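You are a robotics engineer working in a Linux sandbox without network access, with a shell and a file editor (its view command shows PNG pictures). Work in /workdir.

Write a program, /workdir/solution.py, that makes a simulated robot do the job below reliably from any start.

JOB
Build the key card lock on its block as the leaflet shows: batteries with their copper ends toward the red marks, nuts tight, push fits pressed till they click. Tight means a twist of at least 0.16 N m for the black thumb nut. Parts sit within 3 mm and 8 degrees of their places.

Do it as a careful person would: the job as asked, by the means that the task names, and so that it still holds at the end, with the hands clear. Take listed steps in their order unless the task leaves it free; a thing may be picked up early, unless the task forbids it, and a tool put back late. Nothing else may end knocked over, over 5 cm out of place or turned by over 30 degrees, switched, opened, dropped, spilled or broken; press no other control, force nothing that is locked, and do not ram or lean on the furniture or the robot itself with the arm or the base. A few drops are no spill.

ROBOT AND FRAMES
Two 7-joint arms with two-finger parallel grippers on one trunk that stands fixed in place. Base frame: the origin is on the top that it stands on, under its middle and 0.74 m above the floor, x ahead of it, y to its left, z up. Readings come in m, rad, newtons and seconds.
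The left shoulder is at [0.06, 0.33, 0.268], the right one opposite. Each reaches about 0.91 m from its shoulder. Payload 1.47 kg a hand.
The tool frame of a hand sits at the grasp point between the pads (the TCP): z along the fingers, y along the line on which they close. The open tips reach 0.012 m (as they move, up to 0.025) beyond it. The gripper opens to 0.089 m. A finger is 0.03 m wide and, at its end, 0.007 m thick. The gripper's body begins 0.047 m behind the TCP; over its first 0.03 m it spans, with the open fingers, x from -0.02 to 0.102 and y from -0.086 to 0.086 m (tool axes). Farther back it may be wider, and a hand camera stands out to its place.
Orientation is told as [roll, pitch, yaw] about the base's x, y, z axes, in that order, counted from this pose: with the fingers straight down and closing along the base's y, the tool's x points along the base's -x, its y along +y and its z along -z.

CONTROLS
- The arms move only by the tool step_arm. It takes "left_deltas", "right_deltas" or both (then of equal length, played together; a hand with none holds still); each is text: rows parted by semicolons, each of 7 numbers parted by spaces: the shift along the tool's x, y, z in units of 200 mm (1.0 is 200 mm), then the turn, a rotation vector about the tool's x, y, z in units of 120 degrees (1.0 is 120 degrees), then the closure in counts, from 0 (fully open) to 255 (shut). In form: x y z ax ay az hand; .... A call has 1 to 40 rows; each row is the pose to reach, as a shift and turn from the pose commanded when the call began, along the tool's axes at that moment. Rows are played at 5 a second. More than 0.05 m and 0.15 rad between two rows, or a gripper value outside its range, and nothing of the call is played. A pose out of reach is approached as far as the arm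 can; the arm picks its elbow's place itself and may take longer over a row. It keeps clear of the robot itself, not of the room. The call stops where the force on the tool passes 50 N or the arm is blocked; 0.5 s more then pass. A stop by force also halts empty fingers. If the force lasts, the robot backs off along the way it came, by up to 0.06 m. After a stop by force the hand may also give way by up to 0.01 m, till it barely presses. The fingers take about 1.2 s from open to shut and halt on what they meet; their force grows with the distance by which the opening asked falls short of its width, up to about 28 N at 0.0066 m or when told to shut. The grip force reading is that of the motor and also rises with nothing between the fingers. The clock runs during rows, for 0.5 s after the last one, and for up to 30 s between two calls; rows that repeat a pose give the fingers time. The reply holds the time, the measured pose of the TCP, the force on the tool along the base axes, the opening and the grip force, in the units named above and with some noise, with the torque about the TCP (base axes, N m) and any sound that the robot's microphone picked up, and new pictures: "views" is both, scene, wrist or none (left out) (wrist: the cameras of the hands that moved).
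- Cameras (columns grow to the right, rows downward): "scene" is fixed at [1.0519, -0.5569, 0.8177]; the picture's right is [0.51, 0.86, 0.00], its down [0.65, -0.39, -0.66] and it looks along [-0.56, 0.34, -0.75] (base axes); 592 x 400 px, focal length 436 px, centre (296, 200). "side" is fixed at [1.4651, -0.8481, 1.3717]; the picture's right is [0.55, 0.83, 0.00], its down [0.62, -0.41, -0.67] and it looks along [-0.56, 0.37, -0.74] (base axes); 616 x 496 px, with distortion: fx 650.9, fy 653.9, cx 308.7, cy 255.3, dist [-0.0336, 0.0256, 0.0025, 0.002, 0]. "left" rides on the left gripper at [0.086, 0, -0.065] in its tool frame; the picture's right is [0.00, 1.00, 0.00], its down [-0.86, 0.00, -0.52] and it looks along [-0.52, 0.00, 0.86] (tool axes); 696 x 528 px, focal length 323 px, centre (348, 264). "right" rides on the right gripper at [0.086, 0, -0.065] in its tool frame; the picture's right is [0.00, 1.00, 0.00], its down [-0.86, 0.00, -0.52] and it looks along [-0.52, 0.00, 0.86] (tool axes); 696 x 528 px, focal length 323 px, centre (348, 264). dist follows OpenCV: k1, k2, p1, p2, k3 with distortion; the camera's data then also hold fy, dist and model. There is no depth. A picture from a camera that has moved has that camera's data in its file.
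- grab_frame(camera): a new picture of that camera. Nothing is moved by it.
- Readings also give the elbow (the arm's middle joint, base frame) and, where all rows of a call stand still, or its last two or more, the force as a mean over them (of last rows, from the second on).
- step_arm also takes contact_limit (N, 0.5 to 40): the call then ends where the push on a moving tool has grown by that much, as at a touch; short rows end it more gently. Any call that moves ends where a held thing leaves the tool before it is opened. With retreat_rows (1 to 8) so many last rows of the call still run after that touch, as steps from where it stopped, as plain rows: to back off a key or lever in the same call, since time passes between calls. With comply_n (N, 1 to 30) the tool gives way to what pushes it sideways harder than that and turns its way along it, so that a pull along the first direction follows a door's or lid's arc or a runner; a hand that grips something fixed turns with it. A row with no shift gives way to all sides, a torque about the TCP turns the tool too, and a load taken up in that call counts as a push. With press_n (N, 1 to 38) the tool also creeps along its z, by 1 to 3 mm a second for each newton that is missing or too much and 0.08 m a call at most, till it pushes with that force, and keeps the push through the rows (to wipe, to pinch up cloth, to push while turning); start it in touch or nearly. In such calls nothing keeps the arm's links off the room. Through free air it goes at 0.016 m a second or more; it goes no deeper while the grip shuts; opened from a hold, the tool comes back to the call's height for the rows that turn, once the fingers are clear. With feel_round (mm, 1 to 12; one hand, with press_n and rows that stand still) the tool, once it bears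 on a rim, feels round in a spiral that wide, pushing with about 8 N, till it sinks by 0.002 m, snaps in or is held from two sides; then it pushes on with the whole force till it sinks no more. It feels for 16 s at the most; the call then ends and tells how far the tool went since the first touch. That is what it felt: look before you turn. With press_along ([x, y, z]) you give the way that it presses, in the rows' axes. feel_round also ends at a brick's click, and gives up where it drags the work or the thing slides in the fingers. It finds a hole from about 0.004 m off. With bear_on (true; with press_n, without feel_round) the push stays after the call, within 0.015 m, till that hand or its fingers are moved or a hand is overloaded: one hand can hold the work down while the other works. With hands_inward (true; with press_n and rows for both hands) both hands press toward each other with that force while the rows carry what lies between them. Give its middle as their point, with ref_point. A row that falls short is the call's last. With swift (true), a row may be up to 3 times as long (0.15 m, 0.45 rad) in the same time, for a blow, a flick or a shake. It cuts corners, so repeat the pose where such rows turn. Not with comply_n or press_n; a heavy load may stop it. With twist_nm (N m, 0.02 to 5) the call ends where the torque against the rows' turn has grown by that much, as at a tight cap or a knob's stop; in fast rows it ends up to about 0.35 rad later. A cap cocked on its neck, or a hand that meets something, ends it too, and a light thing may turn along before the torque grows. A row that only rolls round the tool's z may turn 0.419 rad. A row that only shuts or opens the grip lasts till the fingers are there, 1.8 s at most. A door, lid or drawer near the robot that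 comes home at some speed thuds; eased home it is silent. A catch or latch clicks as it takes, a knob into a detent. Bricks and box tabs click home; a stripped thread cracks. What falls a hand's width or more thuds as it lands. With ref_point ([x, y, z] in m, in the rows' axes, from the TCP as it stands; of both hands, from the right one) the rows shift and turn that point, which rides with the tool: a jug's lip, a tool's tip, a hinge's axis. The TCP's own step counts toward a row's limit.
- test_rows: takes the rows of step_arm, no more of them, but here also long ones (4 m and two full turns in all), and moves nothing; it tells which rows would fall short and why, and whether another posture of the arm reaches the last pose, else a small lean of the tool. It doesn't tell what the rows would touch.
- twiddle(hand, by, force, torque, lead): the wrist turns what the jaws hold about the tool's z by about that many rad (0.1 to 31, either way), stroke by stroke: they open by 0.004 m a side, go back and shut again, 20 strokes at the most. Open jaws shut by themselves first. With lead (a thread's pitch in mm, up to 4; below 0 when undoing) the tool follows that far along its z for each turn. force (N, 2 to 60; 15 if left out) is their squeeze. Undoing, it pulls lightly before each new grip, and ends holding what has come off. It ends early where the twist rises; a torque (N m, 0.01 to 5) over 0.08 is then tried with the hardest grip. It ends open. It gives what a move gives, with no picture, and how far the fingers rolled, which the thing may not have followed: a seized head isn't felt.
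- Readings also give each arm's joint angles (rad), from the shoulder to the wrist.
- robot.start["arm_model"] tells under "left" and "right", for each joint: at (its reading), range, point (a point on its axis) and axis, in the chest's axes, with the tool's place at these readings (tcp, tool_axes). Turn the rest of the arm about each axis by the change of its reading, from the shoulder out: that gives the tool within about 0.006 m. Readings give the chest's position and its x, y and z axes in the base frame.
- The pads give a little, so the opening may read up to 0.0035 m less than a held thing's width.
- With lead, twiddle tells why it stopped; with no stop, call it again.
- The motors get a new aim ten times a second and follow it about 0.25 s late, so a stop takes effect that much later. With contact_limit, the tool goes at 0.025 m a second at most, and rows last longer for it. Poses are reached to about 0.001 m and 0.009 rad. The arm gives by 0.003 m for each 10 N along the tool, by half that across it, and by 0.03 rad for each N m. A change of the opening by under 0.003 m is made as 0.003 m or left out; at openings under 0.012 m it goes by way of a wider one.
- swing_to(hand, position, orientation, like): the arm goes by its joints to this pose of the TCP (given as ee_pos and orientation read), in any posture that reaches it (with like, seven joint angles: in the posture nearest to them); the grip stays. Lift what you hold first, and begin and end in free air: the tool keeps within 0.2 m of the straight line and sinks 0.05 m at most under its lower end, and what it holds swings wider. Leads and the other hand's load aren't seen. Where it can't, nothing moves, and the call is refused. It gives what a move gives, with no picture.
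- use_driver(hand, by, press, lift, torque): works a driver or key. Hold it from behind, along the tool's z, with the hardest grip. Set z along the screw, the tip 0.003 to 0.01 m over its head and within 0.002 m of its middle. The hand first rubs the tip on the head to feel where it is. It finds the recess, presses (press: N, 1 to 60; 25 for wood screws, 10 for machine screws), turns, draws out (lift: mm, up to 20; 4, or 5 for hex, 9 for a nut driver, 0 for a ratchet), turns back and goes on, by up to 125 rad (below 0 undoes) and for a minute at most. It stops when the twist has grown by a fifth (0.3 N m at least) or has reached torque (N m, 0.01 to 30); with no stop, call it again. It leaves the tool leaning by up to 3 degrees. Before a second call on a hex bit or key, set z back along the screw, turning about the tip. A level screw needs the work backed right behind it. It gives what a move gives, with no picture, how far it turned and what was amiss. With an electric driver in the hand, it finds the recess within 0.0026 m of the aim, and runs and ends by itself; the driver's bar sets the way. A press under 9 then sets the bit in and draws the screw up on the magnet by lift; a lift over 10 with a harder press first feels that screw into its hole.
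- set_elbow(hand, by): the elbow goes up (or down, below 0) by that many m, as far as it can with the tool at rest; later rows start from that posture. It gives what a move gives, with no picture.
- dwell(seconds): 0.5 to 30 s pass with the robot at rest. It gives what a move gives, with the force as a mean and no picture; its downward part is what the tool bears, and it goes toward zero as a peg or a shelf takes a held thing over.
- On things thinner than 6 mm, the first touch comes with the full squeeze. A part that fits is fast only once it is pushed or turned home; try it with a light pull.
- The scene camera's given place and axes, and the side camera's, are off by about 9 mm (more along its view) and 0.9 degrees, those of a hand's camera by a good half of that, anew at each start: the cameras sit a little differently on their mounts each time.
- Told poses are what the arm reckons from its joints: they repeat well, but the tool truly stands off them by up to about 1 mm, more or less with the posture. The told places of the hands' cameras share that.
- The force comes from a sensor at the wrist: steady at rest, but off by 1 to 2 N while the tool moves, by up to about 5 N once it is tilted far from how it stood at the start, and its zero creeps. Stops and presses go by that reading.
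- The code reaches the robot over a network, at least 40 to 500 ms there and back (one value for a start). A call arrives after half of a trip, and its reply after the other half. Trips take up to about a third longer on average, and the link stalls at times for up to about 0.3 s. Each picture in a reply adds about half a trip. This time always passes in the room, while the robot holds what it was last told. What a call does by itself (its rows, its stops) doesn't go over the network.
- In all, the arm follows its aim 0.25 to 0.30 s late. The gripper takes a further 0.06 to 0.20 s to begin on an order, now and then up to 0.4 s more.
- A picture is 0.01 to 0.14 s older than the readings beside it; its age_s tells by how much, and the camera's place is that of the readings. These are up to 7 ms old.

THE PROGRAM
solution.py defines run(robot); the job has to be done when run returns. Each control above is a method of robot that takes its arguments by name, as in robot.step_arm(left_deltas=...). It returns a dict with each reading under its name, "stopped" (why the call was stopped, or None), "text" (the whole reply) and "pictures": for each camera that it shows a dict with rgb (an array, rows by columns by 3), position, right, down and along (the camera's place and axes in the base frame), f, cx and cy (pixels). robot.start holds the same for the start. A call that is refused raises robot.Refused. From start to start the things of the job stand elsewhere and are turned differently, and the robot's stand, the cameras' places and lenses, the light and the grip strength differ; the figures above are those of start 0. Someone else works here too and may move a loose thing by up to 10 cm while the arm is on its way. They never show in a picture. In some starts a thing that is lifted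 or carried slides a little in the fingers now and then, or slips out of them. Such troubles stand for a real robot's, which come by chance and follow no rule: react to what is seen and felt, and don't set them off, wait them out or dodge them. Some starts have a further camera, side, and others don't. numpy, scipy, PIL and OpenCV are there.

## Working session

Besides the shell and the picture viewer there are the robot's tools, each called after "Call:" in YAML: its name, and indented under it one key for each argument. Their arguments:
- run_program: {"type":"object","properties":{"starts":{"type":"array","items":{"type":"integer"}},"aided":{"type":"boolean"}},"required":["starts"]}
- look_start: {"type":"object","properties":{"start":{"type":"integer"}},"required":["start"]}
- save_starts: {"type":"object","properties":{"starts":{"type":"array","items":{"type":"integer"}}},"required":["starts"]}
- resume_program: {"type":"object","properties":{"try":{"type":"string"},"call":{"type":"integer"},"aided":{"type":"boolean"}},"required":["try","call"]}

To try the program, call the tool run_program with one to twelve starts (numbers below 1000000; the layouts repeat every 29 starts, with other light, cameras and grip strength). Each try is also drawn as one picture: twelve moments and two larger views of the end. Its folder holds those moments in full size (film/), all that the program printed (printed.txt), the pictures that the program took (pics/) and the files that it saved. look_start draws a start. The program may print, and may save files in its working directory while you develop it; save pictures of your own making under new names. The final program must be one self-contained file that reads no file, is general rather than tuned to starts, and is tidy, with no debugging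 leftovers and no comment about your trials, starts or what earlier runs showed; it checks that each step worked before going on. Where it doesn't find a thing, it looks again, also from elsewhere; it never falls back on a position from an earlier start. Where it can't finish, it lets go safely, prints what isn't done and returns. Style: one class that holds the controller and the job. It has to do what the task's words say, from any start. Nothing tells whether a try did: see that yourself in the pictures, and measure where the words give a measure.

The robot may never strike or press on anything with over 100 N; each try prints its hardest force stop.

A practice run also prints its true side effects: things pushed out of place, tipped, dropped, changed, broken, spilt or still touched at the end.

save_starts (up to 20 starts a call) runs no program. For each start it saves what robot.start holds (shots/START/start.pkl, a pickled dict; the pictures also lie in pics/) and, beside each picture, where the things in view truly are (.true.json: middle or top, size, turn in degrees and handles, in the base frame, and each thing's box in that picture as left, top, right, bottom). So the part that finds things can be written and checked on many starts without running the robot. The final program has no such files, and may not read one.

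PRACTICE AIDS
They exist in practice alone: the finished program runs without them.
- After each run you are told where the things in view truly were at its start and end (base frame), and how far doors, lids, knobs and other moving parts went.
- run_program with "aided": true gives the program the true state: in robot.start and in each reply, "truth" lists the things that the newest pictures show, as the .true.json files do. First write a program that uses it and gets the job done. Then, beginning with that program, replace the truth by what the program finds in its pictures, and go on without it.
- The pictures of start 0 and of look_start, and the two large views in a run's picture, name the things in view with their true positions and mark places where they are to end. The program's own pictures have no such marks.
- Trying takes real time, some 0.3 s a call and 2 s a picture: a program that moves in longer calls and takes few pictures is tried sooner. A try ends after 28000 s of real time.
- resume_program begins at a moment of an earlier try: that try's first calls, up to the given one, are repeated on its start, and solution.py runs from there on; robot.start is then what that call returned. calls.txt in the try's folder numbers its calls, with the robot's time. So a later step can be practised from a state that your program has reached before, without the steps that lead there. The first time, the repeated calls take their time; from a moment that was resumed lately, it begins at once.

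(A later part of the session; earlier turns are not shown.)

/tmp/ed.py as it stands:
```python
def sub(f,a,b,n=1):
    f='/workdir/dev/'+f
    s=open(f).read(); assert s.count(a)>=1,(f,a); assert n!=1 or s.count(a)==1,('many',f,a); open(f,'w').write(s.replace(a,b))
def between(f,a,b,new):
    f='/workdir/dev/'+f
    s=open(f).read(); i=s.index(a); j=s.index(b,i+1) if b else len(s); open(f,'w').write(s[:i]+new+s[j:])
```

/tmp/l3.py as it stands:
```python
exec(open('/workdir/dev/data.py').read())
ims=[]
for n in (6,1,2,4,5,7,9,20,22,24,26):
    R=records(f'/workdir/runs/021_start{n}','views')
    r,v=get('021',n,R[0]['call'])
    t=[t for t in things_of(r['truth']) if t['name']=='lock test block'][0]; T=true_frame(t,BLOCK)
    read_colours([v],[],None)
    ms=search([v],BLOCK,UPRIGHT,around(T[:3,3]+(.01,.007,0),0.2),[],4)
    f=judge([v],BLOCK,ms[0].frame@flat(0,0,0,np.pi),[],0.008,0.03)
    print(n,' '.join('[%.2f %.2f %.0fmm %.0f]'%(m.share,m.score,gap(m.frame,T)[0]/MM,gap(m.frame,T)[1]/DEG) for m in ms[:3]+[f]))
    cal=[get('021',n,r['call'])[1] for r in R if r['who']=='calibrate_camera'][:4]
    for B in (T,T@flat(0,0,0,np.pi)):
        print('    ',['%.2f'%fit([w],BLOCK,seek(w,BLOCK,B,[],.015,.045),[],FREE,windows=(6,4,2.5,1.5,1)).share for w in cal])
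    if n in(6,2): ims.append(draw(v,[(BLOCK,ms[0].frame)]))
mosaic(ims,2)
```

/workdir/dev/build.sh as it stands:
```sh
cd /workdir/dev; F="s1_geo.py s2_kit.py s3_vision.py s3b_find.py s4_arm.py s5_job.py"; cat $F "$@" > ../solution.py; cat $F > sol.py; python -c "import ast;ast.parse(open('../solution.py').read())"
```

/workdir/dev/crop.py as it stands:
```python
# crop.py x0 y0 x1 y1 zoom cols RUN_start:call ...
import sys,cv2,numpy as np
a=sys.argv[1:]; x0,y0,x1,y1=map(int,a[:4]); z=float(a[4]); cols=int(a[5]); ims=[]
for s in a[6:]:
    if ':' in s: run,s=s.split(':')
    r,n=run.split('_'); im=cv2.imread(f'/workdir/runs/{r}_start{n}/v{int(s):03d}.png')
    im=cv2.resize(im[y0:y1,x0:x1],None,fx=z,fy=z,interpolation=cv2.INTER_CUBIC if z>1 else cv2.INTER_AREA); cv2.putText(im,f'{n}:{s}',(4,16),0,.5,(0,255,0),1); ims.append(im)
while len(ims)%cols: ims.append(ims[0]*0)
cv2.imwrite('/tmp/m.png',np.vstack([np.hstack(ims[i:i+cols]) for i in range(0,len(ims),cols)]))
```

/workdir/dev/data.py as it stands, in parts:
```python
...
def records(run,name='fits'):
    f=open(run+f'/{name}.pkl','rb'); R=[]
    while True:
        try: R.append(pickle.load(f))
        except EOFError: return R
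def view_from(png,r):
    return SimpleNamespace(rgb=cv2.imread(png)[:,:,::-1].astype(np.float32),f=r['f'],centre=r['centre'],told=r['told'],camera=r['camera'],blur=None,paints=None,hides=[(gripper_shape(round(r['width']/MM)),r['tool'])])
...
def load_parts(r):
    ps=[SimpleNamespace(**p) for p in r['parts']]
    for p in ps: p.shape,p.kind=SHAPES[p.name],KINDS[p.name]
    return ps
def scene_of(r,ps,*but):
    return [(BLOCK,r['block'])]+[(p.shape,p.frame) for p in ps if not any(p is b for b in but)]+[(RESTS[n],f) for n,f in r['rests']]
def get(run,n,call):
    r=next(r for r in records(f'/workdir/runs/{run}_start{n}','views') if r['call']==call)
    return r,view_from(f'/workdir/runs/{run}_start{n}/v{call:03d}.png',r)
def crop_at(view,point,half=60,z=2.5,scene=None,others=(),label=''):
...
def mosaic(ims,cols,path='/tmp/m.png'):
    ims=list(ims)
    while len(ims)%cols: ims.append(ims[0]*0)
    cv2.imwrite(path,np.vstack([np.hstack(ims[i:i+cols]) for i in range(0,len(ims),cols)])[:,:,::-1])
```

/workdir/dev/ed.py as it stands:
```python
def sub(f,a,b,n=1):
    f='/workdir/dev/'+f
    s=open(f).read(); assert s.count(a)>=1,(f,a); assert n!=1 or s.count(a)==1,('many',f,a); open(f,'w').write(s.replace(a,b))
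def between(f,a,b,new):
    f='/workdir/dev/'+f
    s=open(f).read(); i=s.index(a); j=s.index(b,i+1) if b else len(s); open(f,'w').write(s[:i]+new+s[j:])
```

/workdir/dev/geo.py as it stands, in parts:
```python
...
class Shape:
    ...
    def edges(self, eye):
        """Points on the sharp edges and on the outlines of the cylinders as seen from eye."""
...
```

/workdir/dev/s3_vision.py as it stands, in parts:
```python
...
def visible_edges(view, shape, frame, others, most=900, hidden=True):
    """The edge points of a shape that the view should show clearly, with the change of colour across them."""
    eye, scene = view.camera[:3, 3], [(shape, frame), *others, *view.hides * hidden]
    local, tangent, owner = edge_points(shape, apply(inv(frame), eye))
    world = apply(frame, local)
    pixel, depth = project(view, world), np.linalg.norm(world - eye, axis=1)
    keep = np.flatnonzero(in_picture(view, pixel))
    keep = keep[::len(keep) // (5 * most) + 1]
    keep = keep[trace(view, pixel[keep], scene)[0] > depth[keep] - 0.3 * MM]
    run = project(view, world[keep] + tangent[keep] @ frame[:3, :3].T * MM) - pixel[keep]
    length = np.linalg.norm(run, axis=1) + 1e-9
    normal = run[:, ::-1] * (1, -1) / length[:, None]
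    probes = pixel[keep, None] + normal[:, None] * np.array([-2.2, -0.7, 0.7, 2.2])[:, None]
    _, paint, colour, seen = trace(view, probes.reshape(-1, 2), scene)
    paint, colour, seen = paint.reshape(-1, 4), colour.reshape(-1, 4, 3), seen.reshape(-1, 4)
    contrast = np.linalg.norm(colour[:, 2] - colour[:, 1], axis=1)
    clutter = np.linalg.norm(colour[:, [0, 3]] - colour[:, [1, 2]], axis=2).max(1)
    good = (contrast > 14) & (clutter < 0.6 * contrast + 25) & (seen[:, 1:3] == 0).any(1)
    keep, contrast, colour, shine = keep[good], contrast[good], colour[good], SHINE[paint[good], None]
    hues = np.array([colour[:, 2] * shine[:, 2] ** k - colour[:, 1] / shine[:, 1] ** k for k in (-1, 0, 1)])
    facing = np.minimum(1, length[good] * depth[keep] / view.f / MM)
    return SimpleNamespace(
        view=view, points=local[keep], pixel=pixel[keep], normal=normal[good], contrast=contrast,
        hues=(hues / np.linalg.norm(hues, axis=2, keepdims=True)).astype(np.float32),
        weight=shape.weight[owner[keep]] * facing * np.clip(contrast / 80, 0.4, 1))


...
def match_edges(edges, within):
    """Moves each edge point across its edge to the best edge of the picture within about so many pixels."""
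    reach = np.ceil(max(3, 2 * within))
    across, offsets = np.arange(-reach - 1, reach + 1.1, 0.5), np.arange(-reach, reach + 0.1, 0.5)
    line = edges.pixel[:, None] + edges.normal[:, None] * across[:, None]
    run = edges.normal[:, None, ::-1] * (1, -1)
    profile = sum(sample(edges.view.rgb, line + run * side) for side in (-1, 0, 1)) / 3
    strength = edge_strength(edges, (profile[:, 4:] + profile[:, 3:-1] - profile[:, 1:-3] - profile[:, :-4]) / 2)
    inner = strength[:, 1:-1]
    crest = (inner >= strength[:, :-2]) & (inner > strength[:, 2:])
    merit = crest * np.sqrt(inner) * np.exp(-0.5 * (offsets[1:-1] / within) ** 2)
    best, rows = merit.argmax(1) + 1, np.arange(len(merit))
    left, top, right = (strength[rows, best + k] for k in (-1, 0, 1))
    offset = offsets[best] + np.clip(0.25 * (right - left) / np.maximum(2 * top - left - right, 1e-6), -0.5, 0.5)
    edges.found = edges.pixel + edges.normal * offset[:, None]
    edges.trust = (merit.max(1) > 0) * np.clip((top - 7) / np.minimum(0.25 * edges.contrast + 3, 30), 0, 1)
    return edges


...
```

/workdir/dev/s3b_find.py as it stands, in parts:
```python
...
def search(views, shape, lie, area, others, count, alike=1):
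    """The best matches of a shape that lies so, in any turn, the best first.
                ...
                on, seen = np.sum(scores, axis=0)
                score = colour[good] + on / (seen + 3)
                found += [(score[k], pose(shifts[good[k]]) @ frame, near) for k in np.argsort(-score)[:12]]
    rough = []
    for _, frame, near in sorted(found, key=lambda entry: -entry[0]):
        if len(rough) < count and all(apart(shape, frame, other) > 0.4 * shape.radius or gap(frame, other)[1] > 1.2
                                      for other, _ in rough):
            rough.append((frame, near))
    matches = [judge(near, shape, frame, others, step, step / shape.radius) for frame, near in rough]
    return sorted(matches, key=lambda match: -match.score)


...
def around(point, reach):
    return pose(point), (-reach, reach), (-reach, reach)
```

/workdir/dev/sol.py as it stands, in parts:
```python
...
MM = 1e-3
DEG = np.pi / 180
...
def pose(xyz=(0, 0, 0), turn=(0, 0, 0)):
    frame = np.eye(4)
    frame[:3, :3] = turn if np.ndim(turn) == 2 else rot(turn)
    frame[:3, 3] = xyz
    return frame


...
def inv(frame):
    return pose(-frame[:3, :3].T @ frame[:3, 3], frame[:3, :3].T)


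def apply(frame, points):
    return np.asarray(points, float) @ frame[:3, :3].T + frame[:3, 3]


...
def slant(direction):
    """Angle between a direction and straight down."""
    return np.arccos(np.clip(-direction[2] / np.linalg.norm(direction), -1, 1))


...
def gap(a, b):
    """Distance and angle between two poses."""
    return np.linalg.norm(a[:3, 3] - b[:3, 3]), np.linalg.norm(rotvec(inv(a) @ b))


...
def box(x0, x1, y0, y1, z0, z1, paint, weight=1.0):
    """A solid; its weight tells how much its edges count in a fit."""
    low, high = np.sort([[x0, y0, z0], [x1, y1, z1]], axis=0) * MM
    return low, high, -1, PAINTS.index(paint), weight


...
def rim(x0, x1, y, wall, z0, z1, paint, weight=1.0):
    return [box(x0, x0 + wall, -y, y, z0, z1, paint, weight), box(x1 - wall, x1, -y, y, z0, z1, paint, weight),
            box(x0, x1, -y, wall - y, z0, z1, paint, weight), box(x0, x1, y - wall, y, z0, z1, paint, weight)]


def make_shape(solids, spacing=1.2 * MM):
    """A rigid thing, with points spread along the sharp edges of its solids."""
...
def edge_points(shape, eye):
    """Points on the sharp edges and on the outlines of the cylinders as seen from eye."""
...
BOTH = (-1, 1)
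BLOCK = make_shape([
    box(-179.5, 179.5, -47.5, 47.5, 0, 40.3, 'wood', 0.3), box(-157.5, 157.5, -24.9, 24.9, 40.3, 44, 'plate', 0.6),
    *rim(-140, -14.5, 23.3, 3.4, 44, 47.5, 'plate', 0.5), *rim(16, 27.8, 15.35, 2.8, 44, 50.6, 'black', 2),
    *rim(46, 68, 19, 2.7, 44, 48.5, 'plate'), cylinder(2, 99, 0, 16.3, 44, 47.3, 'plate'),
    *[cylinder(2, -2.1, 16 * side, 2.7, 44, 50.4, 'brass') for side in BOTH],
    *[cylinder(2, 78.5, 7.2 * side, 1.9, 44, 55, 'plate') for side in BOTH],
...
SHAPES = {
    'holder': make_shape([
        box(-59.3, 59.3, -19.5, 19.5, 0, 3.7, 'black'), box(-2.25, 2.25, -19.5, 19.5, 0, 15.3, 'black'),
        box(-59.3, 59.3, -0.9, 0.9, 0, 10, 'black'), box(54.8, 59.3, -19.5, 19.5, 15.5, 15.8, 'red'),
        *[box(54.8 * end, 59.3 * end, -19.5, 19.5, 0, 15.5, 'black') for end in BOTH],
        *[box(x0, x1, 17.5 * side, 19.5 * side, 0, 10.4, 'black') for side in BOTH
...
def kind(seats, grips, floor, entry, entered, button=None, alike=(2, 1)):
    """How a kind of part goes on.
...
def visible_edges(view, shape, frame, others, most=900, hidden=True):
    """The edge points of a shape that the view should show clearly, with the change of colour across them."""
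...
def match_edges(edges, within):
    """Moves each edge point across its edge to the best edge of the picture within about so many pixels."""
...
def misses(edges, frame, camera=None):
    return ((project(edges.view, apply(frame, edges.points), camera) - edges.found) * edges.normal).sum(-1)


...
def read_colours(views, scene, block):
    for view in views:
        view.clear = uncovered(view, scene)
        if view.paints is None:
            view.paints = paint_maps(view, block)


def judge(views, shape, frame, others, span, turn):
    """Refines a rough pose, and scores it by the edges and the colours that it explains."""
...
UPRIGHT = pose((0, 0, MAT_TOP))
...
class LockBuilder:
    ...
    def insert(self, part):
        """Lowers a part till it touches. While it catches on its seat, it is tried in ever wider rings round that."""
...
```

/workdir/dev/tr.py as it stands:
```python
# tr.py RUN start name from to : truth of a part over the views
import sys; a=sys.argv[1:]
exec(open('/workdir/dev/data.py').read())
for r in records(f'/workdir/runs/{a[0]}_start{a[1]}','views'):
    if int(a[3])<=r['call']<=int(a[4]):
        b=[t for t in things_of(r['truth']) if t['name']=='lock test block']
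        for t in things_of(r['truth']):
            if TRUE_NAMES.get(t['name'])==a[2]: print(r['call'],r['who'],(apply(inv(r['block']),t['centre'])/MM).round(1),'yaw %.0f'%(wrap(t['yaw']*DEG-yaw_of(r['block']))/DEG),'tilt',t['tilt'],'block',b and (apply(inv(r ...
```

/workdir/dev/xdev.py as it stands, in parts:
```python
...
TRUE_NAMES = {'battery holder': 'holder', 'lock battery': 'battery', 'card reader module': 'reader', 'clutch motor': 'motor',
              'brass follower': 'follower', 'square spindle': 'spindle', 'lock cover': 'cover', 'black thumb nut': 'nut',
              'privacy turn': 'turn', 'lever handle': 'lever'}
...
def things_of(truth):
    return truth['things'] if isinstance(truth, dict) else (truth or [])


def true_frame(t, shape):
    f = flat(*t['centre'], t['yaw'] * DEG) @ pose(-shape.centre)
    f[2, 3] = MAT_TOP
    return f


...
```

View /tmp/m.png

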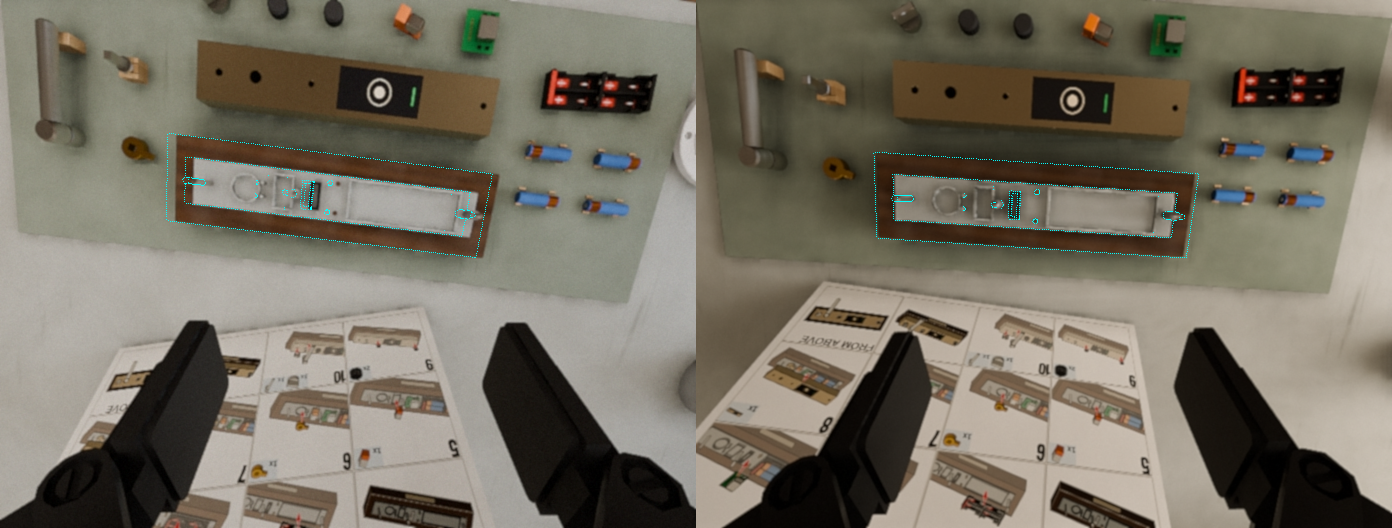

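```bash
cd /workdir && cp -r dev /tmp/dev_021 && cat > /tmp/e.py <<'E'
import sys; sys.path.insert(0,'/workdir/dev')
from ed import *
sub('s3_vision.py','''    facing = np.minimum(1, length[good] * depth[keep] / view.f / MM)
    return SimpleNamespace(
        view=view, points=local[keep], pixel=pixel[keep], normal=normal[good], contrast=contrast,
        hues=(hues / np.linalg.norm(hues, axis=2, keepdims=True)).astype(np.float32),
        weight=shape.weight[owner[keep]] * facing * np.clip(contrast / 80, 0.4, 1))
''','''    facing, normal = np.minimum(1, length[good] * depth[keep] / view.f / MM), normal[good]
    weight = shape.weight[owner[keep]] * facing * np.clip(contrast / 80, 0.4, 1)
    parallel = np.linalg.multi_dot([normal, normal.T * weight, normal]) * normal / (weight.sum() + 1e-9)
    return SimpleNamespace(
        view=view, points=local[keep], pixel=pixel[keep], normal=normal, contrast=contrast,
        hues=(hues / np.linalg.norm(hues, axis=2, keepdims=True)).astype(np.float32),
        brightness=colour.mean((1, 2)), weight=weight * 0.6 / (parallel.sum(1) + 0.1))
''')
sub('s3_vision.py','''    edges.trust = (merit.max(1) > 0) * np.clip((top - 7) / np.minimum(0.25 * edges.contrast + 3, 30), 0, 1)
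''','''    shade = np.clip((profile.mean((1, 2)) + 15) / (edges.brightness + 15), 0.35, 1)
    edges.trust = (merit.max(1) > 0) * np.clip((top / shade - 8) / np.minimum(0.25 * edges.contrast + 3, 30), 0, 1)
''')
E
python /tmp/e.py; cat > dev/t_loose.py <<'E'
# scores of the hover / closing views: right place, and a wrong place
import sys
exec(open('/workdir/dev/data.py').read())
import collections
S=collections.defaultdict(list)
for n in (1,2,4,5,7,20,22,24,26):
    for r in records(f'/workdir/runs/021_start{n}','views'):
        if r['who'] not in('measure_loose','still_there'): continue
        v=view_from(f"/workdir/runs/021_start{n}/v{r['call']:03d}.png",r); ps=load_parts(r)
        p=min([p for p in ps if p.seat is None],key=lambda p:np.linalg.norm(apply(p.frame,p.kind.grips[0].centre)[:2]-r['tool'][:2,3]))
        there=any(TRUE_NAMES.get(t['name'])==p.name and np.linalg.norm(np.array(t['centre'])-apply(p.frame,p.shape.centre))<0.005 for t in things_of(r['truth']))
        o=scene_of(r,ps,p); read_colours([v],o,r['block'])
        j=judge([v],p.shape,p.frame,o,0.004,6*DEG)
        S[p.name,r['who'],there].append((j.score,j.share,f"{n}:{r['call']}"))
        if r['who']=='measure_loose':
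            d=r['tool'][:3,0]*(1,1,0)*(0.04 if p.shape.radius<.04 else 0.03)
            j=judge([v],p.shape,pose(d)@p.frame,o,0.004,6*DEG)
            S[p.name,'shifted',False].append((j.score,j.share,f"{n}:{r['call']}"))
for k in sorted(S):
    x=sorted(S[k],reverse=not k[2]); print(k,len(x),'median %.2f'%x[len(x)//2][0],' '.join('%.2f/%.2f@%s'%e for e in x[:3]))
E
sh dev/build.sh xdev.py /tmp/x1.py; python /tmp/l3.py & python dev/t_loose.py; wait
```

```text
6 [0.63 0.94 41mm 179] [0.49 0.93 8mm 1] [0.23 0.53 182mm 179] [0.37 0.73 35mm 1]
     ['0.69', '0.84', '0.73', '0.85']
     ['0.26', '0.36', '0.23', '0.54']
1 [0.84 1.36 6mm 0] [0.45 0.85 6mm 180] [0.31 0.58 190mm 89] [0.45 0.85 6mm 180]
     ['0.77', '0.59', '0.72', '0.75']
     ['0.30', '0.25', '0.23', '0.28']
2 [0.73 1.24 2mm 0] [0.46 0.91 3mm 180] [0.21 0.45 222mm 1] [0.46 0.91 3mm 180]
     ['0.73', '0.56', '0.69', '0.63']
     ['0.26', '0.26', '0.24', '0.24']
4 [0.92 1.48 5mm 1] [0.49 0.91 5mm 179] [0.26 0.54 181mm 180] [0.49 0.91 5mm 179]
     ['0.78', '0.82', '0.72', '0.75']
     ['0.36', '0.27', '0.27', '0.29']
5 [0.78 1.30 1mm 1] [0.46 0.81 4mm 179] [0.22 0.45 195mm 177] [0.46 0.81 4mm 179]
     ['0.76', '0.60', '0.78', '0.70']
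     ['0.29', '0.29', '0.24', '0.27']
7 [0.69 1.19 2mm 0] [0.38 0.76 7mm 180] [0.31 0.61 88mm 180] [0.38 0.76 7mm 180]
     ['0.75', '0.79', '0.72', '0.66']
     ['0.27', '0.20', '0.22', '0.22']
9 [0.89 1.39 5mm 0] [0.45 0.97 200mm 0] [0.54 0.89 11mm 180] [0.54 0.89 11mm 180]
     ['0.68', '0.68', '0.81', '0.77']
     ['0.29', '0.30', '0.33', '0.29']
20 [0.80 1.33 1mm 0] [0.61 0.99 142mm 180] [0.41 0.81 5mm 180] [0.43 0.89 3mm 180]
     ['0.68', '0.58', '0.80', '0.68']
     ['0.43', '0.29', '0.37', '0.22']
22 [0.74 1.23 3mm 1] [0.40 0.84 5mm 180] [0.20 0.45 187mm 179] [0.40 0.84 5mm 180]
     ['0.84', '0.45', '0.79', '0.77']
     ['0.32', '0.33', '0.31', '0.27']
24 [0.61 1.07 2mm 0] [0.46 0.77 45mm 180] [0.16 0.43 196mm 0] [0.46 0.82 8mm 180]
     ['0.66', '0.53', '0.65', '0.64']
     ['0.35', '0.28', '0.23', '0.26']
26 [0.65 0.98 44mm 179] [0.49 0.95 9mm 1] [0.26 0.53 140mm 1] [0.40 0.78 37mm 1]
     ['0.79', '0.79', '0.70', '0.74']
     ['0.28', '0.27', '0.22', '0.26']
('battery', 'measure_loose', False) 1 median 1.18 1.18/0.58@7:348
('battery', 'measure_loose', True) 39 median 1.48 1.31/0.61@7:130 1.34/0.82@22:220 1.37/0.74@22:182
('battery', 'shifted', False) 40 median 0.12 0.85/0.53@2:134 0.58/0.47@4:175 0.44/0.28@5:78
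('battery', 'still_there', False) 3 median 0.27 0.96/0.51@7:351 0.27/0.25@1:79 0.06/0.07@4:130
('battery', 'still_there', True) 37 median 1.43 1.09/0.62@24:159 1.21/0.79@24:131 1.28/0.83@24:105
('cover', 'measure_loose', True) 11 median 1.08 0.80/0.31@4:486 0.93/0.47@2:452 1.02/0.50@24:347
('cover', 'shifted', False) 11 median 0.50 0.77/0.45@20:342 0.61/0.32@5:480 0.59/0.37@22:349
('cover', 'still_there', True) 10 median 0.66 0.62/0.38@22:352 0.64/0.46@26:379 0.65/0.47@24:350
('follower', 'measure_loose', True) 12 median 1.39 1.19/0.63@24:240 1.27/0.72@24:285 1.32/0.81@5:368
('follower', 'shifted', False) 12 median 0.17 0.21/0.10@7:538 0.21/0.13@5:368 0.20/0.11@20:292
('follower', 'still_there', True) 9 median 1.20 1.03/0.60@22:310 1.11/0.66@5:371 1.15/0.61@26:280
('holder', 'measure_loose', True) 11 median 1.41 1.26/0.86@20:50 1.34/0.86@7:50 1.35/0.89@22:53
('holder', 'shifted', False) 11 median 0.50 0.53/0.21@26:50 0.52/0.18@2:50 0.51/0.18@4:50
('holder', 'still_there', False) 1 median 0.01 0.01/0.02@22:56
('holder', 'still_there', True) 9 median 1.35 1.23/0.74@20:53 1.26/0.70@1:53 1.26/0.69@22:104
('lever', 'measure_loose', False) 3 median 0.48 0.71/0.33@7:1156 0.48/0.42@1:661 0.25/0.26@1:632
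('lever', 'measure_loose', True) 10 median 1.17 0.78/0.41@7:1028 0.96/0.58@24:497 1.08/0.71@26:483
('lever', 'shifted', False) 13 median 0.46 0.84/0.30@20:453 0.71/0.36@5:600 0.67/0.29@22:729
('lever', 'still_there', True) 9 median 1.01 0.79/0.68@26:486 0.81/0.58@24:500 0.91/0.71@4:652
('motor', 'measure_loose', True) 11 median 1.23 1.03/0.61@20:219 1.04/0.58@20:267 1.13/0.82@24:211
('motor', 'shifted', False) 11 median 0.05 0.22/0.22@7:439 0.17/0.16@22:282 0.16/0.17@20:219
('motor', 'still_there', False) 1 median 0.05 0.05/0.05@20:222
('motor', 'still_there', True) 10 median 1.02 0.76/0.41@20:270 0.86/0.54@24:214 0.99/0.49@2:322
('nut', 'measure_loose', False) 1 median 0.00 0.00/0.00@24:396
('nut', 'measure_loose', True) 22 median 1.49 1.31/0.68@24:368 1.33/0.70@24:441 1.44/0.78@7:633
('nut', 'shifted', False) 23 median 0.10 0.14/0.10@7:953 0.13/0.11@26:431 0.13/0.10@24:396
('nut', 'still_there', True) 22 median 0.92 0.50/0.26@24:444 0.57/0.55@5:520 0.59/0.49@7:700
('reader', 'measure_loose', True) 9 median 1.10 0.94/0.65@2:243 0.96/0.63@24:185 0.98/0.69@7:413
('reader', 'shifted', False) 9 median 0.04 0.09/0.10@24:185 0.09/0.10@5:189 0.06/0.08@20:186
('reader', 'still_there', True) 9 median 1.06 0.84/0.54@2:246 0.87/0.52@7:416 0.89/0.57@24:188
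('spindle', 'measure_loose', False) 4 median 0.30 0.61/0.44@1:419 0.40/0.32@5:447 0.30/0.42@5:418
('spindle', 'measure_loose', True) 7 median 0.94 0.66/0.65@26:298 0.78/0.70@26:355 0.83/0.70@7:559
('spindle', 'shifted', False) 11 median 0.10 0.26/0.27@1:419 0.24/0.21@1:349 0.16/0.15@22:328
('spindle', 'still_there', True) 5 median 0.88 0.77/0.78@22:331 0.80/0.83@20:320 0.88/0.79@4:324
('turn', 'measure_loose', True) 9 median 1.25 1.10/0.66@2:536 1.20/0.72@26:458 1.20/0.70@24:472
('turn', 'shifted', False) 9 median 0.07 0.10/0.09@1:532 0.09/0.08@4:625 0.09/0.10@24:472
('turn', 'still_there', True) 9 median 1.11 0.97/0.59@20:431 0.97/0.53@2:539 1.02/0.64@24:475
```

```bash
cd /workdir && cat > /tmp/e.py <<'E'
import sys; sys.path.insert(0,'/workdir/dev')
from ed import *
sub('s3b_find.py',"judge(near, shape, frame, others, step, step / shape.radius) for","judge(near, shape, frame, others, 0.2 * shape.radius, step / shape.radius) for")
E
python /tmp/e.py; sh dev/build.sh xdev.py /tmp/x1.py; cat > /tmp/l3.py <<'E'
exec(open('/workdir/dev/data.py').read())
rng=np.random.default_rng(int(sys.argv[1]))
for run,n in [('021',n) for n in (6,1,2,4,5,7,9,20,22,24,26)]+[('020',n) for n in (3,8,6)]:
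    R=records(f'/workdir/runs/{run}_start{n}','views')
    r,v=get(run,n,R[0]['call'])
    t=[t for t in things_of(r['truth']) if t['name']=='lock test block'][0]; T=true_frame(t,BLOCK)
    read_colours([v],[],None); out=[]
    for k in range(3):
        ms=search([v],BLOCK,UPRIGHT,around(T[:3,3]+rng.uniform(-.02,.02,3)*(1,1,0),0.2),[],4)
        out.append(' '.join('[%.2f %.0fmm %.0f]'%(m.score,gap(m.frame,T)[0]/MM,gap(m.frame,T)[1]/DEG) for m in ms[:2]))
    print(n,' | '.join(out))
E
python /tmp/l3.py 1 > /tmp/a & python /tmp/l3.py 2 > /tmp/b; wait; cat /tmp/a; awk '{print $1,$2,$3,$4,$9,$10,$11,$16,$17,$18}' /tmp/b
```

```text
6 [1.36 7mm 1] [0.94 41mm 179] | [1.36 7mm 1] [0.94 41mm 179] | [1.36 7mm 1] [0.94 41mm 179]
1 [1.36 6mm 0] [1.00 43mm 180] | [1.36 6mm 0] [0.85 6mm 180] | [1.36 6mm 0] [1.00 43mm 180]
2 [1.24 2mm 0] [0.81 4mm 180] | [1.24 2mm 0] [0.91 3mm 180] | [1.24 2mm 0] [0.72 13mm 180]
4 [1.48 5mm 1] [0.91 5mm 179] | [1.48 5mm 1] [0.91 5mm 179] | [1.48 5mm 1] [1.02 48mm 179]
5 [1.30 1mm 1] [0.81 4mm 179] | [1.30 1mm 1] [0.81 4mm 179] | [1.30 1mm 1] [0.81 4mm 179]
7 [1.19 2mm 0] [0.85 1mm 180] | [1.19 2mm 0] [0.77 7mm 180] | [1.19 2mm 0] [0.76 7mm 180]
9 [1.39 5mm 0] [0.82 80mm 180] | [1.39 5mm 0] [0.83 165mm 0] | [1.39 5mm 0] [0.80 19mm 180]
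20 [1.33 1mm 0] [0.99 142mm 180] | [1.33 1mm 0] [0.99 142mm 180] | [1.33 1mm 0] [0.99 142mm 180]
22 [1.23 3mm 1] [0.93 43mm 179] | [1.23 3mm 1] [0.93 43mm 179] | [1.23 3mm 1] [0.93 43mm 179]
24 [1.07 2mm 0] [0.71 17mm 180] | [1.07 2mm 0] [0.77 45mm 180] | [1.07 2mm 0] [0.77 45mm 180]
26 [1.32 3mm 1] [0.98 44mm 179] | [1.32 3mm 1] [0.98 44mm 179] | [1.32 3mm 1] [0.98 44mm 179]
3 [1.37 4mm 0] [1.03 44mm 180] | [1.37 4mm 0] [0.94 4mm 180] | [1.37 4mm 0] [1.03 44mm 180]
8 [1.38 7mm 0] [1.00 9mm 180] | [1.38 7mm 0] [0.94 37mm 180] | [1.38 7mm 0] [1.00 9mm 180]
6 [0.17 176mm 93] |  | 
6 [1.36 7mm 1] [1.36 7mm 1] [1.36 7mm 1]
1 [1.36 6mm 0] [1.36 6mm 0] [1.36 6mm 0]
2 [1.24 2mm 0] [1.24 2mm 0] [1.24 2mm 0]
4 [1.48 5mm 1] [1.48 5mm 1] [1.48 5mm 1]
5 [1.30 1mm 1] [1.30 1mm 1] [1.30 1mm 1]
7 [1.19 2mm 0] [1.19 2mm 0] [1.19 2mm 0]
9 [1.39 5mm 0] [1.39 5mm 0] [1.39 5mm 0]
20 [1.33 1mm 0] [1.33 1mm 0] [1.33 1mm 0]
22 [1.23 3mm 1] [1.23 3mm 1] [1.23 3mm 1]
24 [1.07 2mm 0] [1.07 2mm 0] [1.07 2mm 0]
26 [1.32 3mm 1] [1.32 3mm 1] [1.32 3mm 1]
3 [1.37 4mm 0] [1.37 4mm 0] [1.37 4mm 0]
8 [1.38 7mm 0] [1.38 7mm 0] [1.38 7mm 0]
6 [0.17 176mm 94] [0.16 166mm 101]   
```

```bash
cd /workdir && cat > dev/blk.py <<'E'
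# blk.py RUN starts.. : changes of the block's true place over the views
import sys; a=sys.argv[1:]
exec(open('/workdir/dev/data.py').read())
for n in a[1:]:
    last=None; out=[]
    for r in records(f'/workdir/runs/{a[0]}_start{n}','views'):
        b=[t for t in things_of(r['truth']) if t['name']=='lock test block']
        if not b: continue
        c=np.r_[np.array(b[0]['centre'][:2])/MM,b[0]['yaw']]
        if last is not None and np.abs(c-last[0]).max()>1.1: out.append(f"{last[1]}->{r['call']} {r['who']} {(c-last[0]).round(1)}")
        last=c,r['call']
    print(n,'; '.join(out))
E
python dev/blk.py 021 1 2 4 5 7 9 20 22 24 26; python dev/tr.py 021 9 holder 100 160;  python dev/crop.py 0 0 696 528 0.9 2 021_9:132 146
```

```text
1 
2 
4 
5 
7 
9 139->142 take [-6.  0. -1.]
20 132->135 take [-2.  0.  0.]; 438->449 measure_seated [-2.  0.  0.]
22 
24 
26 408->427 measure_seated [-2.  0.  0.]
101 still_there [-77.1   0.7  51.1] yaw 0 tilt 0 block [-0.   0.2 43.1] 
104 take [-77.1   0.7  51.1] yaw 0 tilt 0 block [-0.   0.2 43.1] 
108 line_up [-77.1   0.7  51.1] yaw 0 tilt 0 block [-0.   0.2 43.1] 
132 measure_seated [-76.5   0.6  50.7] yaw 0 tilt 0 block [ 0.6  0.  42.6] 
136 measure_loose [-76.4   0.5  50.8] yaw 0 tilt 0 block [ 0.7 -0.  42.7] 
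139 still_there [-76.4   0.5  50.8] yaw 0 tilt 0 block [ 0.7 -0.  42.7] 
142 take [-77.4   6.4  54.8] yaw -1 tilt 0 block [-0.3  5.9 45.7] 
146 line_up [-77.7   8.4  50.8] yaw -1 tilt 0 block [-0.4  6.9 42.7] 
```

View /tmp/m.png

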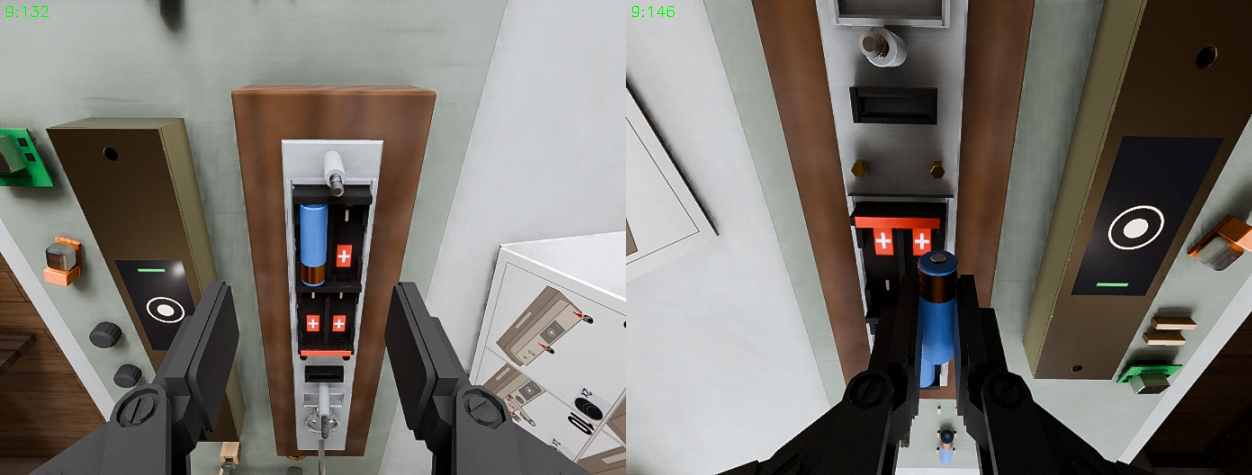

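```bash
cd /workdir && cat dev/fitlib.py | head -70; cat > /tmp/l4.py <<'E'
exec(open('/workdir/dev/data.py').read())
ims=[]; 
for n in (4,22,1):
  C=[]
  for r in records(f'/workdir/runs/021_start{n}','views'):
    if r['block'] is None: continue
    for name,f in r['rests']:
        if name=='battery' and not any(p['name']=='battery' and gap(p['frame'],f)[0]<.03 for p in r['parts']):
            d=f[:3,3]-r['camera'][:3,3]; l=apply(inv(r['camera']),f[:3,3]); px=l[:2]/l[2]*r['f']+r['centre']
            if 60<px[0]<640 and 60<px[1]<330: C.append((np.linalg.norm(d),slant(d)/DEG,r['call'],f))
  C.sort(key=lambda c:c[0])
  for d,s,c,f in C[:4]:
      r,v=get('021',n,c); ims.append(crop_at(v,f[:3,3],90,1.75,label=f'{n}:{c} {d:.2f} {s:.0f}'))
mosaic(ims,4)
E
python /tmp/l4.py
```

```text
import pickle,inspect
from geo import *
from scipy.optimize import least_squares
def toolpose(s): return pose(s['pose'][0],s['pose'][1])
def campose(p): return pose(p['position'],Rotation.from_matrix(np.array([p['right'],p['down'],p['along']]).T).as_matrix())
def load(r): return {s['name']:s for s in pickle.load(open(r+'/shots.pkl','rb'))}
FING=Shape([box(-16,16,44,56,-45,13,'black',0),box(-16,16,-56,-44,-45,13,'black',0),box(-25,25,-90,-40,-80,-25,'black',0),box(-25,25,40,90,-80,-25,'black',0)])
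def mkview(s,dc):
    t=pose(s.get('shift',(0,0,0)))@campose(s['pic'])
    v=View(s['pic'],t@pose(dc[:3]/1e3,dc[3:]/1e2)); v.told=t; v.shot=s; v.tool=toolpose(s); v.name=s['name']
    return v
def fit(shots,fn,dims,free,P,dc,freecam=False,freepose=(0,1,3),sched=(6,4,3,2,1.5,1,1),others=(),verbose=True,per=False,pw=0.3):
    d={k:v.default for k,v in inspect.signature(fn).parameters.items()}; d.update(dims); P=np.array(P,float); dc=np.array(dc,float); d0=dict(d)
    fr=lambda P:flat(P[0]/1e3,P[1]/1e3,P[2]/1e3,np.radians(P[3]))
    for sp in sched:
        sh=Shape(fn(**d)); E=[]
        for s in shots:
            v=mkview(s,dc); e=Edges(v,sh,fr(P),[(FING,v.tool),*others],reach=max(3,2*sp))
            if len(e.index)>10: e.off,e.tr=e.peaks(sp); E.append(e)
        def unpack(x):
            dd=dict(d); PP=P.copy(); cc=dc.copy()
            for i,k in enumerate(free): dd[k]=d[k]+x[i]
            PP[list(freepose)]+=x[len(free):len(free)+len(freepose)]
            if freecam: cc=cc+x[-6:]
            return dd,PP,cc
        def res(x,sft=(0,0,0)):
            dd,PP,cc=unpack(x); s2=Shape(fn(**dd),counts=sh.counts); out=[]; F=fr(PP)
            for e in E:
                cam=pose(sft)@e.view.told@pose(cc[:3]/1e3,cc[3:]/1e2)
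                e.points=s2.edges(apply(inv(F),cam[:3,3]))[0][e.index]
                out.append(e.misses(F,cam)-e.off)
            return np.concatenate(out)
        n=len(free)+len(freepose)+6*freecam; r0=res(np.zeros(n)); J=np.array([(res(np.eye(n)[i]*0.01)-r0)/0.01 for i in range(n)]).T
        w0=np.concatenate([e.weight*e.tr for e in E]); x=np.zeros(n)
        pr=np.full(n,pw); x0=np.zeros(n)
        if per:
            Js=np.array([(res(np.zeros(n),np.eye(3)[i]*1e-5)-r0)/0.01 for i in range(3)]).T; own=np.concatenate([np.full(len(e.index),i) for i,e in enumerate(E)])
            J=np.hstack([J]+[Js*(own==i)[:,None] for i in range(len(E))]); pr=np.r_[pr,np.full(3*len(E),per)]
            x0=np.r_[x0,np.concatenate([np.array(e.view.shot.get('shift',(0,0,0)))*1e3 for e in E])]; x=np.zeros(len(pr))
        for i in range(8):
            r=r0+J@x; w=w0/(1+(r/(0.5*sp))**2)
            x=-np.linalg.solve(J.T@(J*w[:,None])+np.diag(pr),J.T@(w*r0)+pr*x0)
        d,P,dc=unpack(x[:n]); r=r0+J@x
        if per:
            for i,e in enumerate(E): e.view.shot['shift']=(x0+x)[n+3*i:n+3*i+3]/1e3
    if verbose:
        print(fn.__name__,'n',len(r),'med',np.median(np.abs(r[w0>0.2])).round(2),'P',P.round(2),'dc',dc.round(2)); print('  ',', '.join('%s=%.2f'%(k,d[k]) for k in free))
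    return d,P,dc
def overlay(shots,sh,F,dc,out,half=(80,66),z=4,cols=3,others=(),at=None):
    ims=[]
    for s in shots:
        v=mkview(s,dc); e=Edges(v,sh,F,[(FING,v.tool),*others]); c=v.project(apply(F,sh.centre if at is None else at)).round().astype(int)
        M=np.array([[z,0,-z*(c[0]-half[0])],[0,z,-z*(c[1]-half[1])]],float)
        im=cv2.warpAffine(s['pic']['rgb'][:,:,::-1],M,(int(2*half[0]*z),int(2*half[1]*z)),flags=cv2.INTER_CUBIC)
        im=(255*(im/255.)**0.7).astype(np.uint8)
        off,tr=e.peaks(1.5)
        for p,o,t in zip(e.pixel@M[:,:2].T+M[:,2],off,tr): cv2.circle(im,tuple(p.round().astype(int)),1,(0,255,255) if abs(o)<0.8 and t>0.3 else (255,0,255),-1)
        im=cv2.rotate(im,cv2.ROTATE_180); cv2.putText(im,s['name'],(4,16),0,0.55,(0,255,255),1); ims.append(im)
    while len(ims)%cols: ims.append(ims[0]*0)
    cv2.imwrite(out,np.vstack([np.hstack(ims[i:i+cols]) for i in range(0,len(ims),cols)]))
```

View /tmp/m.png

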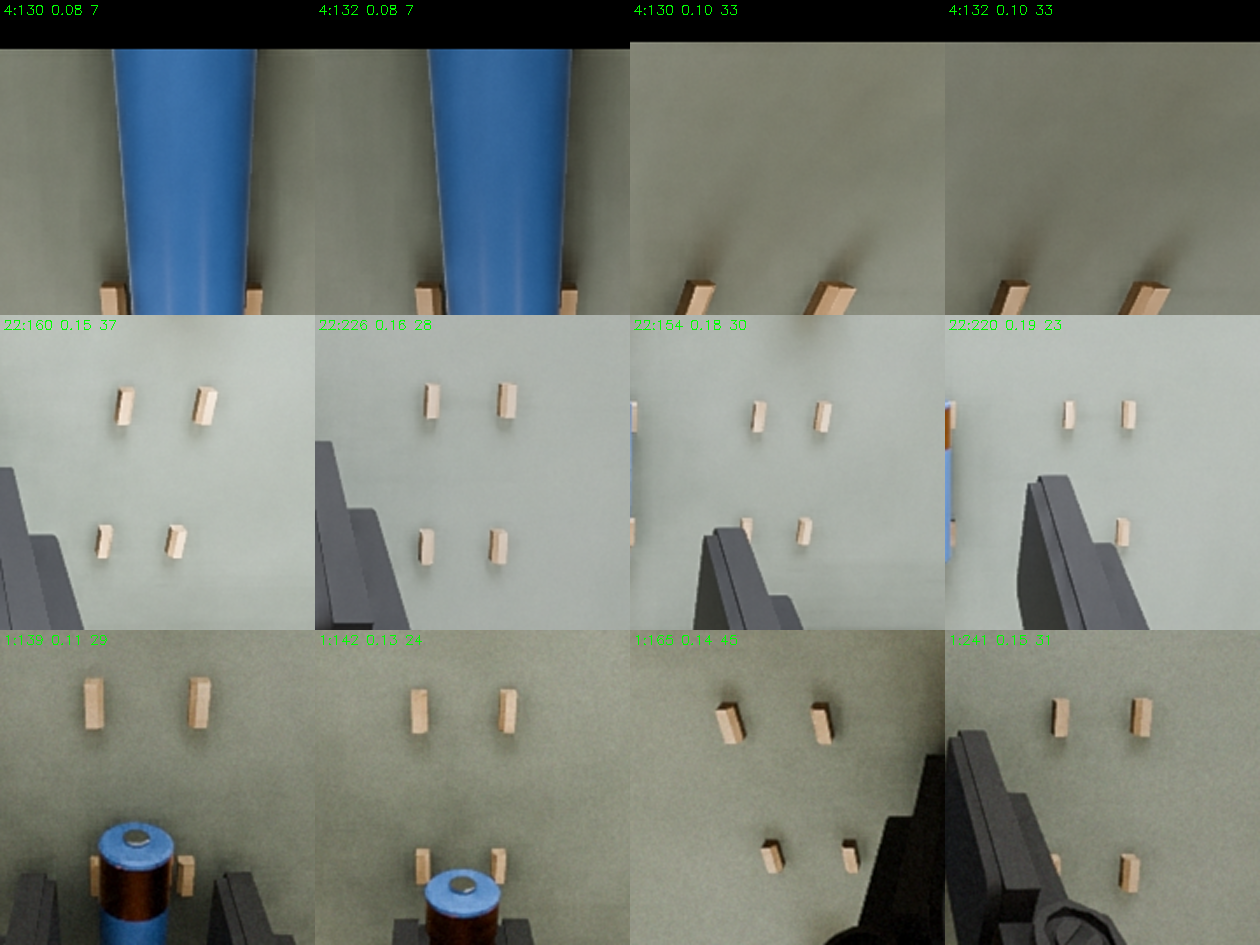

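```bash
cd /workdir && cat >> dev/data.py <<'E'
import inspect
def dimfit(fn,free,groups,windows=(3,2,1.2,1),posefree=(0,1,5),prior=0.3,shift=8.0,**dims):
    """groups: [frame, [(view, others)...]]; each view also gets a small free shift"""
    d={k:v.default for k,v in inspect.signature(fn).parameters.items()}; d.update(dims); nf=len(free); npf=len(posefree)
    for within in windows:
        sh=make_shape(fn(**d)); alt=[make_shape(fn(**{**d,k:d[k]+0.05}),50*MM) for k in free]
        H=np.eye(nf)*prior; g=np.zeros(nf); back=[]; allr=[]
        for G in groups:
            rows=[]
            for i,(v,o) in enumerate(G[1]):
                e=visible_edges(v,sh,G[0],o,most=500)
                if len(e.points)<12: continue
                match_edges(e,within)
                pts,_,own=edge_points(sh,apply(inv(G[0]),v.camera[:3,3]))
                from scipy.spatial import cKDTree
                own=own[cKDTree(pts).query(e.points)[1]]; nrm=(e.points-sh.mid[own])/sh.half[own]
                r0=misses(e,G[0]); P=e.points; J=[]
                for a in alt:
                    e.points=a.mid[own]+nrm*a.half[own]; J.append((misses(e,G[0])-r0)/0.05)
                e.points=P
                for k in posefree:
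                    t=np.zeros(6); t[k]=1e-5; J.append((misses(e,G[0]@pose(t[:3],t[3:]))-r0)/0.01)
                S=np.array([(misses(e,G[0],pose(u*1e-5)@v.camera)-r0)/0.01 for u in np.eye(3)]).T
                w=e.weight*e.trust; w=w/(1+(r0/(0.6*within))**2)*60/(60+w.sum()); J=np.array(J).T
                A=np.c_[J,r0]; M=A.T@(A*w[:,None]); B=A.T@(S*w[:,None])
                rows.append(M-B@np.linalg.solve(S.T@(S*w[:,None])+shift*np.eye(3),B.T)); allr+=list(np.abs(r0[e.trust>.3]))
            if not rows: back.append(None); continue
            M=sum(rows); Pp=M[nf:-1,nf:-1]+1e-3*np.eye(npf); K=np.linalg.solve(Pp,M[nf:-1])
            H+=M[:nf,:nf]-M[:nf,nf:-1]@K[:,:nf]; g+=M[:nf,-1]-M[:nf,nf:-1]@K[:,-1]; back.append(K)
        x=-np.linalg.solve(H,g)
        for k,dx in zip(free,x): d[k]+=dx
        for G,K in zip(groups,back):
            if K is not None:
                t=np.zeros(6); t[list(posefree)]=-(K[:,:nf]@x+K[:,-1])*MM; G[0]=G[0]@pose(t[:3],t[3:])
    print(fn.__name__,'med %.2f'%np.median(allr),', '.join('%s=%.2f(%.2f)'%(k,d[k],s) for k,s in zip(free,np.sqrt(np.diag(np.linalg.inv(H))))))
    return d
def sees(r,point,far=0.26,low=400):
    l=apply(inv(r['camera']),point); px=l[:2]/max(l[2],1e-3)*r['f']+r['centre']
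    return r['block'] is not None and r['who']!='calibrate_camera' and np.linalg.norm(l)<far and 30<px[0]<666 and 30<px[1]<low
def vw(run,n,r):
    v=view_from(f"/workdir/runs/{run}_start{n}/v{r['call']:03d}.png",r); return v
def pick(xs,k): return [xs[i] for i in np.unique(np.linspace(0,len(xs)-1,k).round().astype(int))] if xs else []
E
cat > /tmp/l5.py <<'E'
exec(open('/workdir/dev/data.py').read())
def groups_for(name,k=6):
    G=[]
    for n in (1,4,22,26,20,7):
        R=records(f'/workdir/runs/021_start{n}','views')
        for nm,f in [x for x in R[-1]['rests'] if x[0]==name][:3]:
            rs=[r for r in R[11:] if sees(r,f[:3,3]) and not any(TRUE_NAMES.get(t['name'])==name and np.linalg.norm(t['centre']-apply(f,SHAPES[name].centre))<.05 for t in things_of(r['truth'])) and (n!=20 or r['call']>135)]
            if len(rs)>1: G.append([f,[(vw('021',n,r),[(BLOCK,r['block'])]+[(p.shape,p.frame) for p in load_parts(r)]) for r in pick(rs,k)]])
    print(name,[len(g[1]) for g in G]); return G
def chocks(x0=14.5,x1=23,y0=7.5,y1=11,h=3): return [box(x0*e,x1*e,y0*s,y1*s,0,h,'pine') for e in BOTH for s in BOTH]
dimfit(chocks,['x0','x1','y0','y1','h'],groups_for('battery',4))
def bars(a0=-15,a1=-10,b0=-1,b1=4,y=17,h=8.4): return [box(a0,a1,-y,y,0,h,'pine'),box(b0,b1,-y,y,0,h,'pine')]
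G=groups_for('reader'); d=dimfit(bars,['a0','a1','b0','b1','y','h'],G,(6,4,3,2,1.2,1),posefree=(1,5))
ims=[crop_at(g[1][0][0],g[0][:3,3],60,2.5,[(make_shape(bars(**d)),g[0])]) for g in G[:4]]
def stand(w=10.7,i=4.7,h=18): return rim(-w,w,w,w-i,0,h,'pine')
G=groups_for('spindle'); d=dimfit(stand,['w','i','h'],G)
ims+=[crop_at(g[1][0][0],g[0][:3,3],60,2.5,[(make_shape(stand(**d)),g[0])]) for g in G[:4]]
mosaic(ims,4)
E
python /tmp/l5.py
```

```text
battery [4, 2, 3, 4, 4, 4, 4, 4, 3, 3, 4, 4]
chocks med 0.62 x0=14.97(0.05), x1=23.24(0.06), y0=7.88(0.04), y1=10.61(0.05), h=2.84(0.13)
reader [4, 4, 3, 3, 6, 3]
bars med 0.56 a0=-17.20(0.14), a1=-11.58(0.11), b0=0.89(0.12), b1=6.51(0.11), y=14.83(0.04), h=7.53(0.07)
spindle [2, 4, 3]
stand med 0.49 w=10.73(0.04), i=4.37(0.06), h=17.98(0.17)
```

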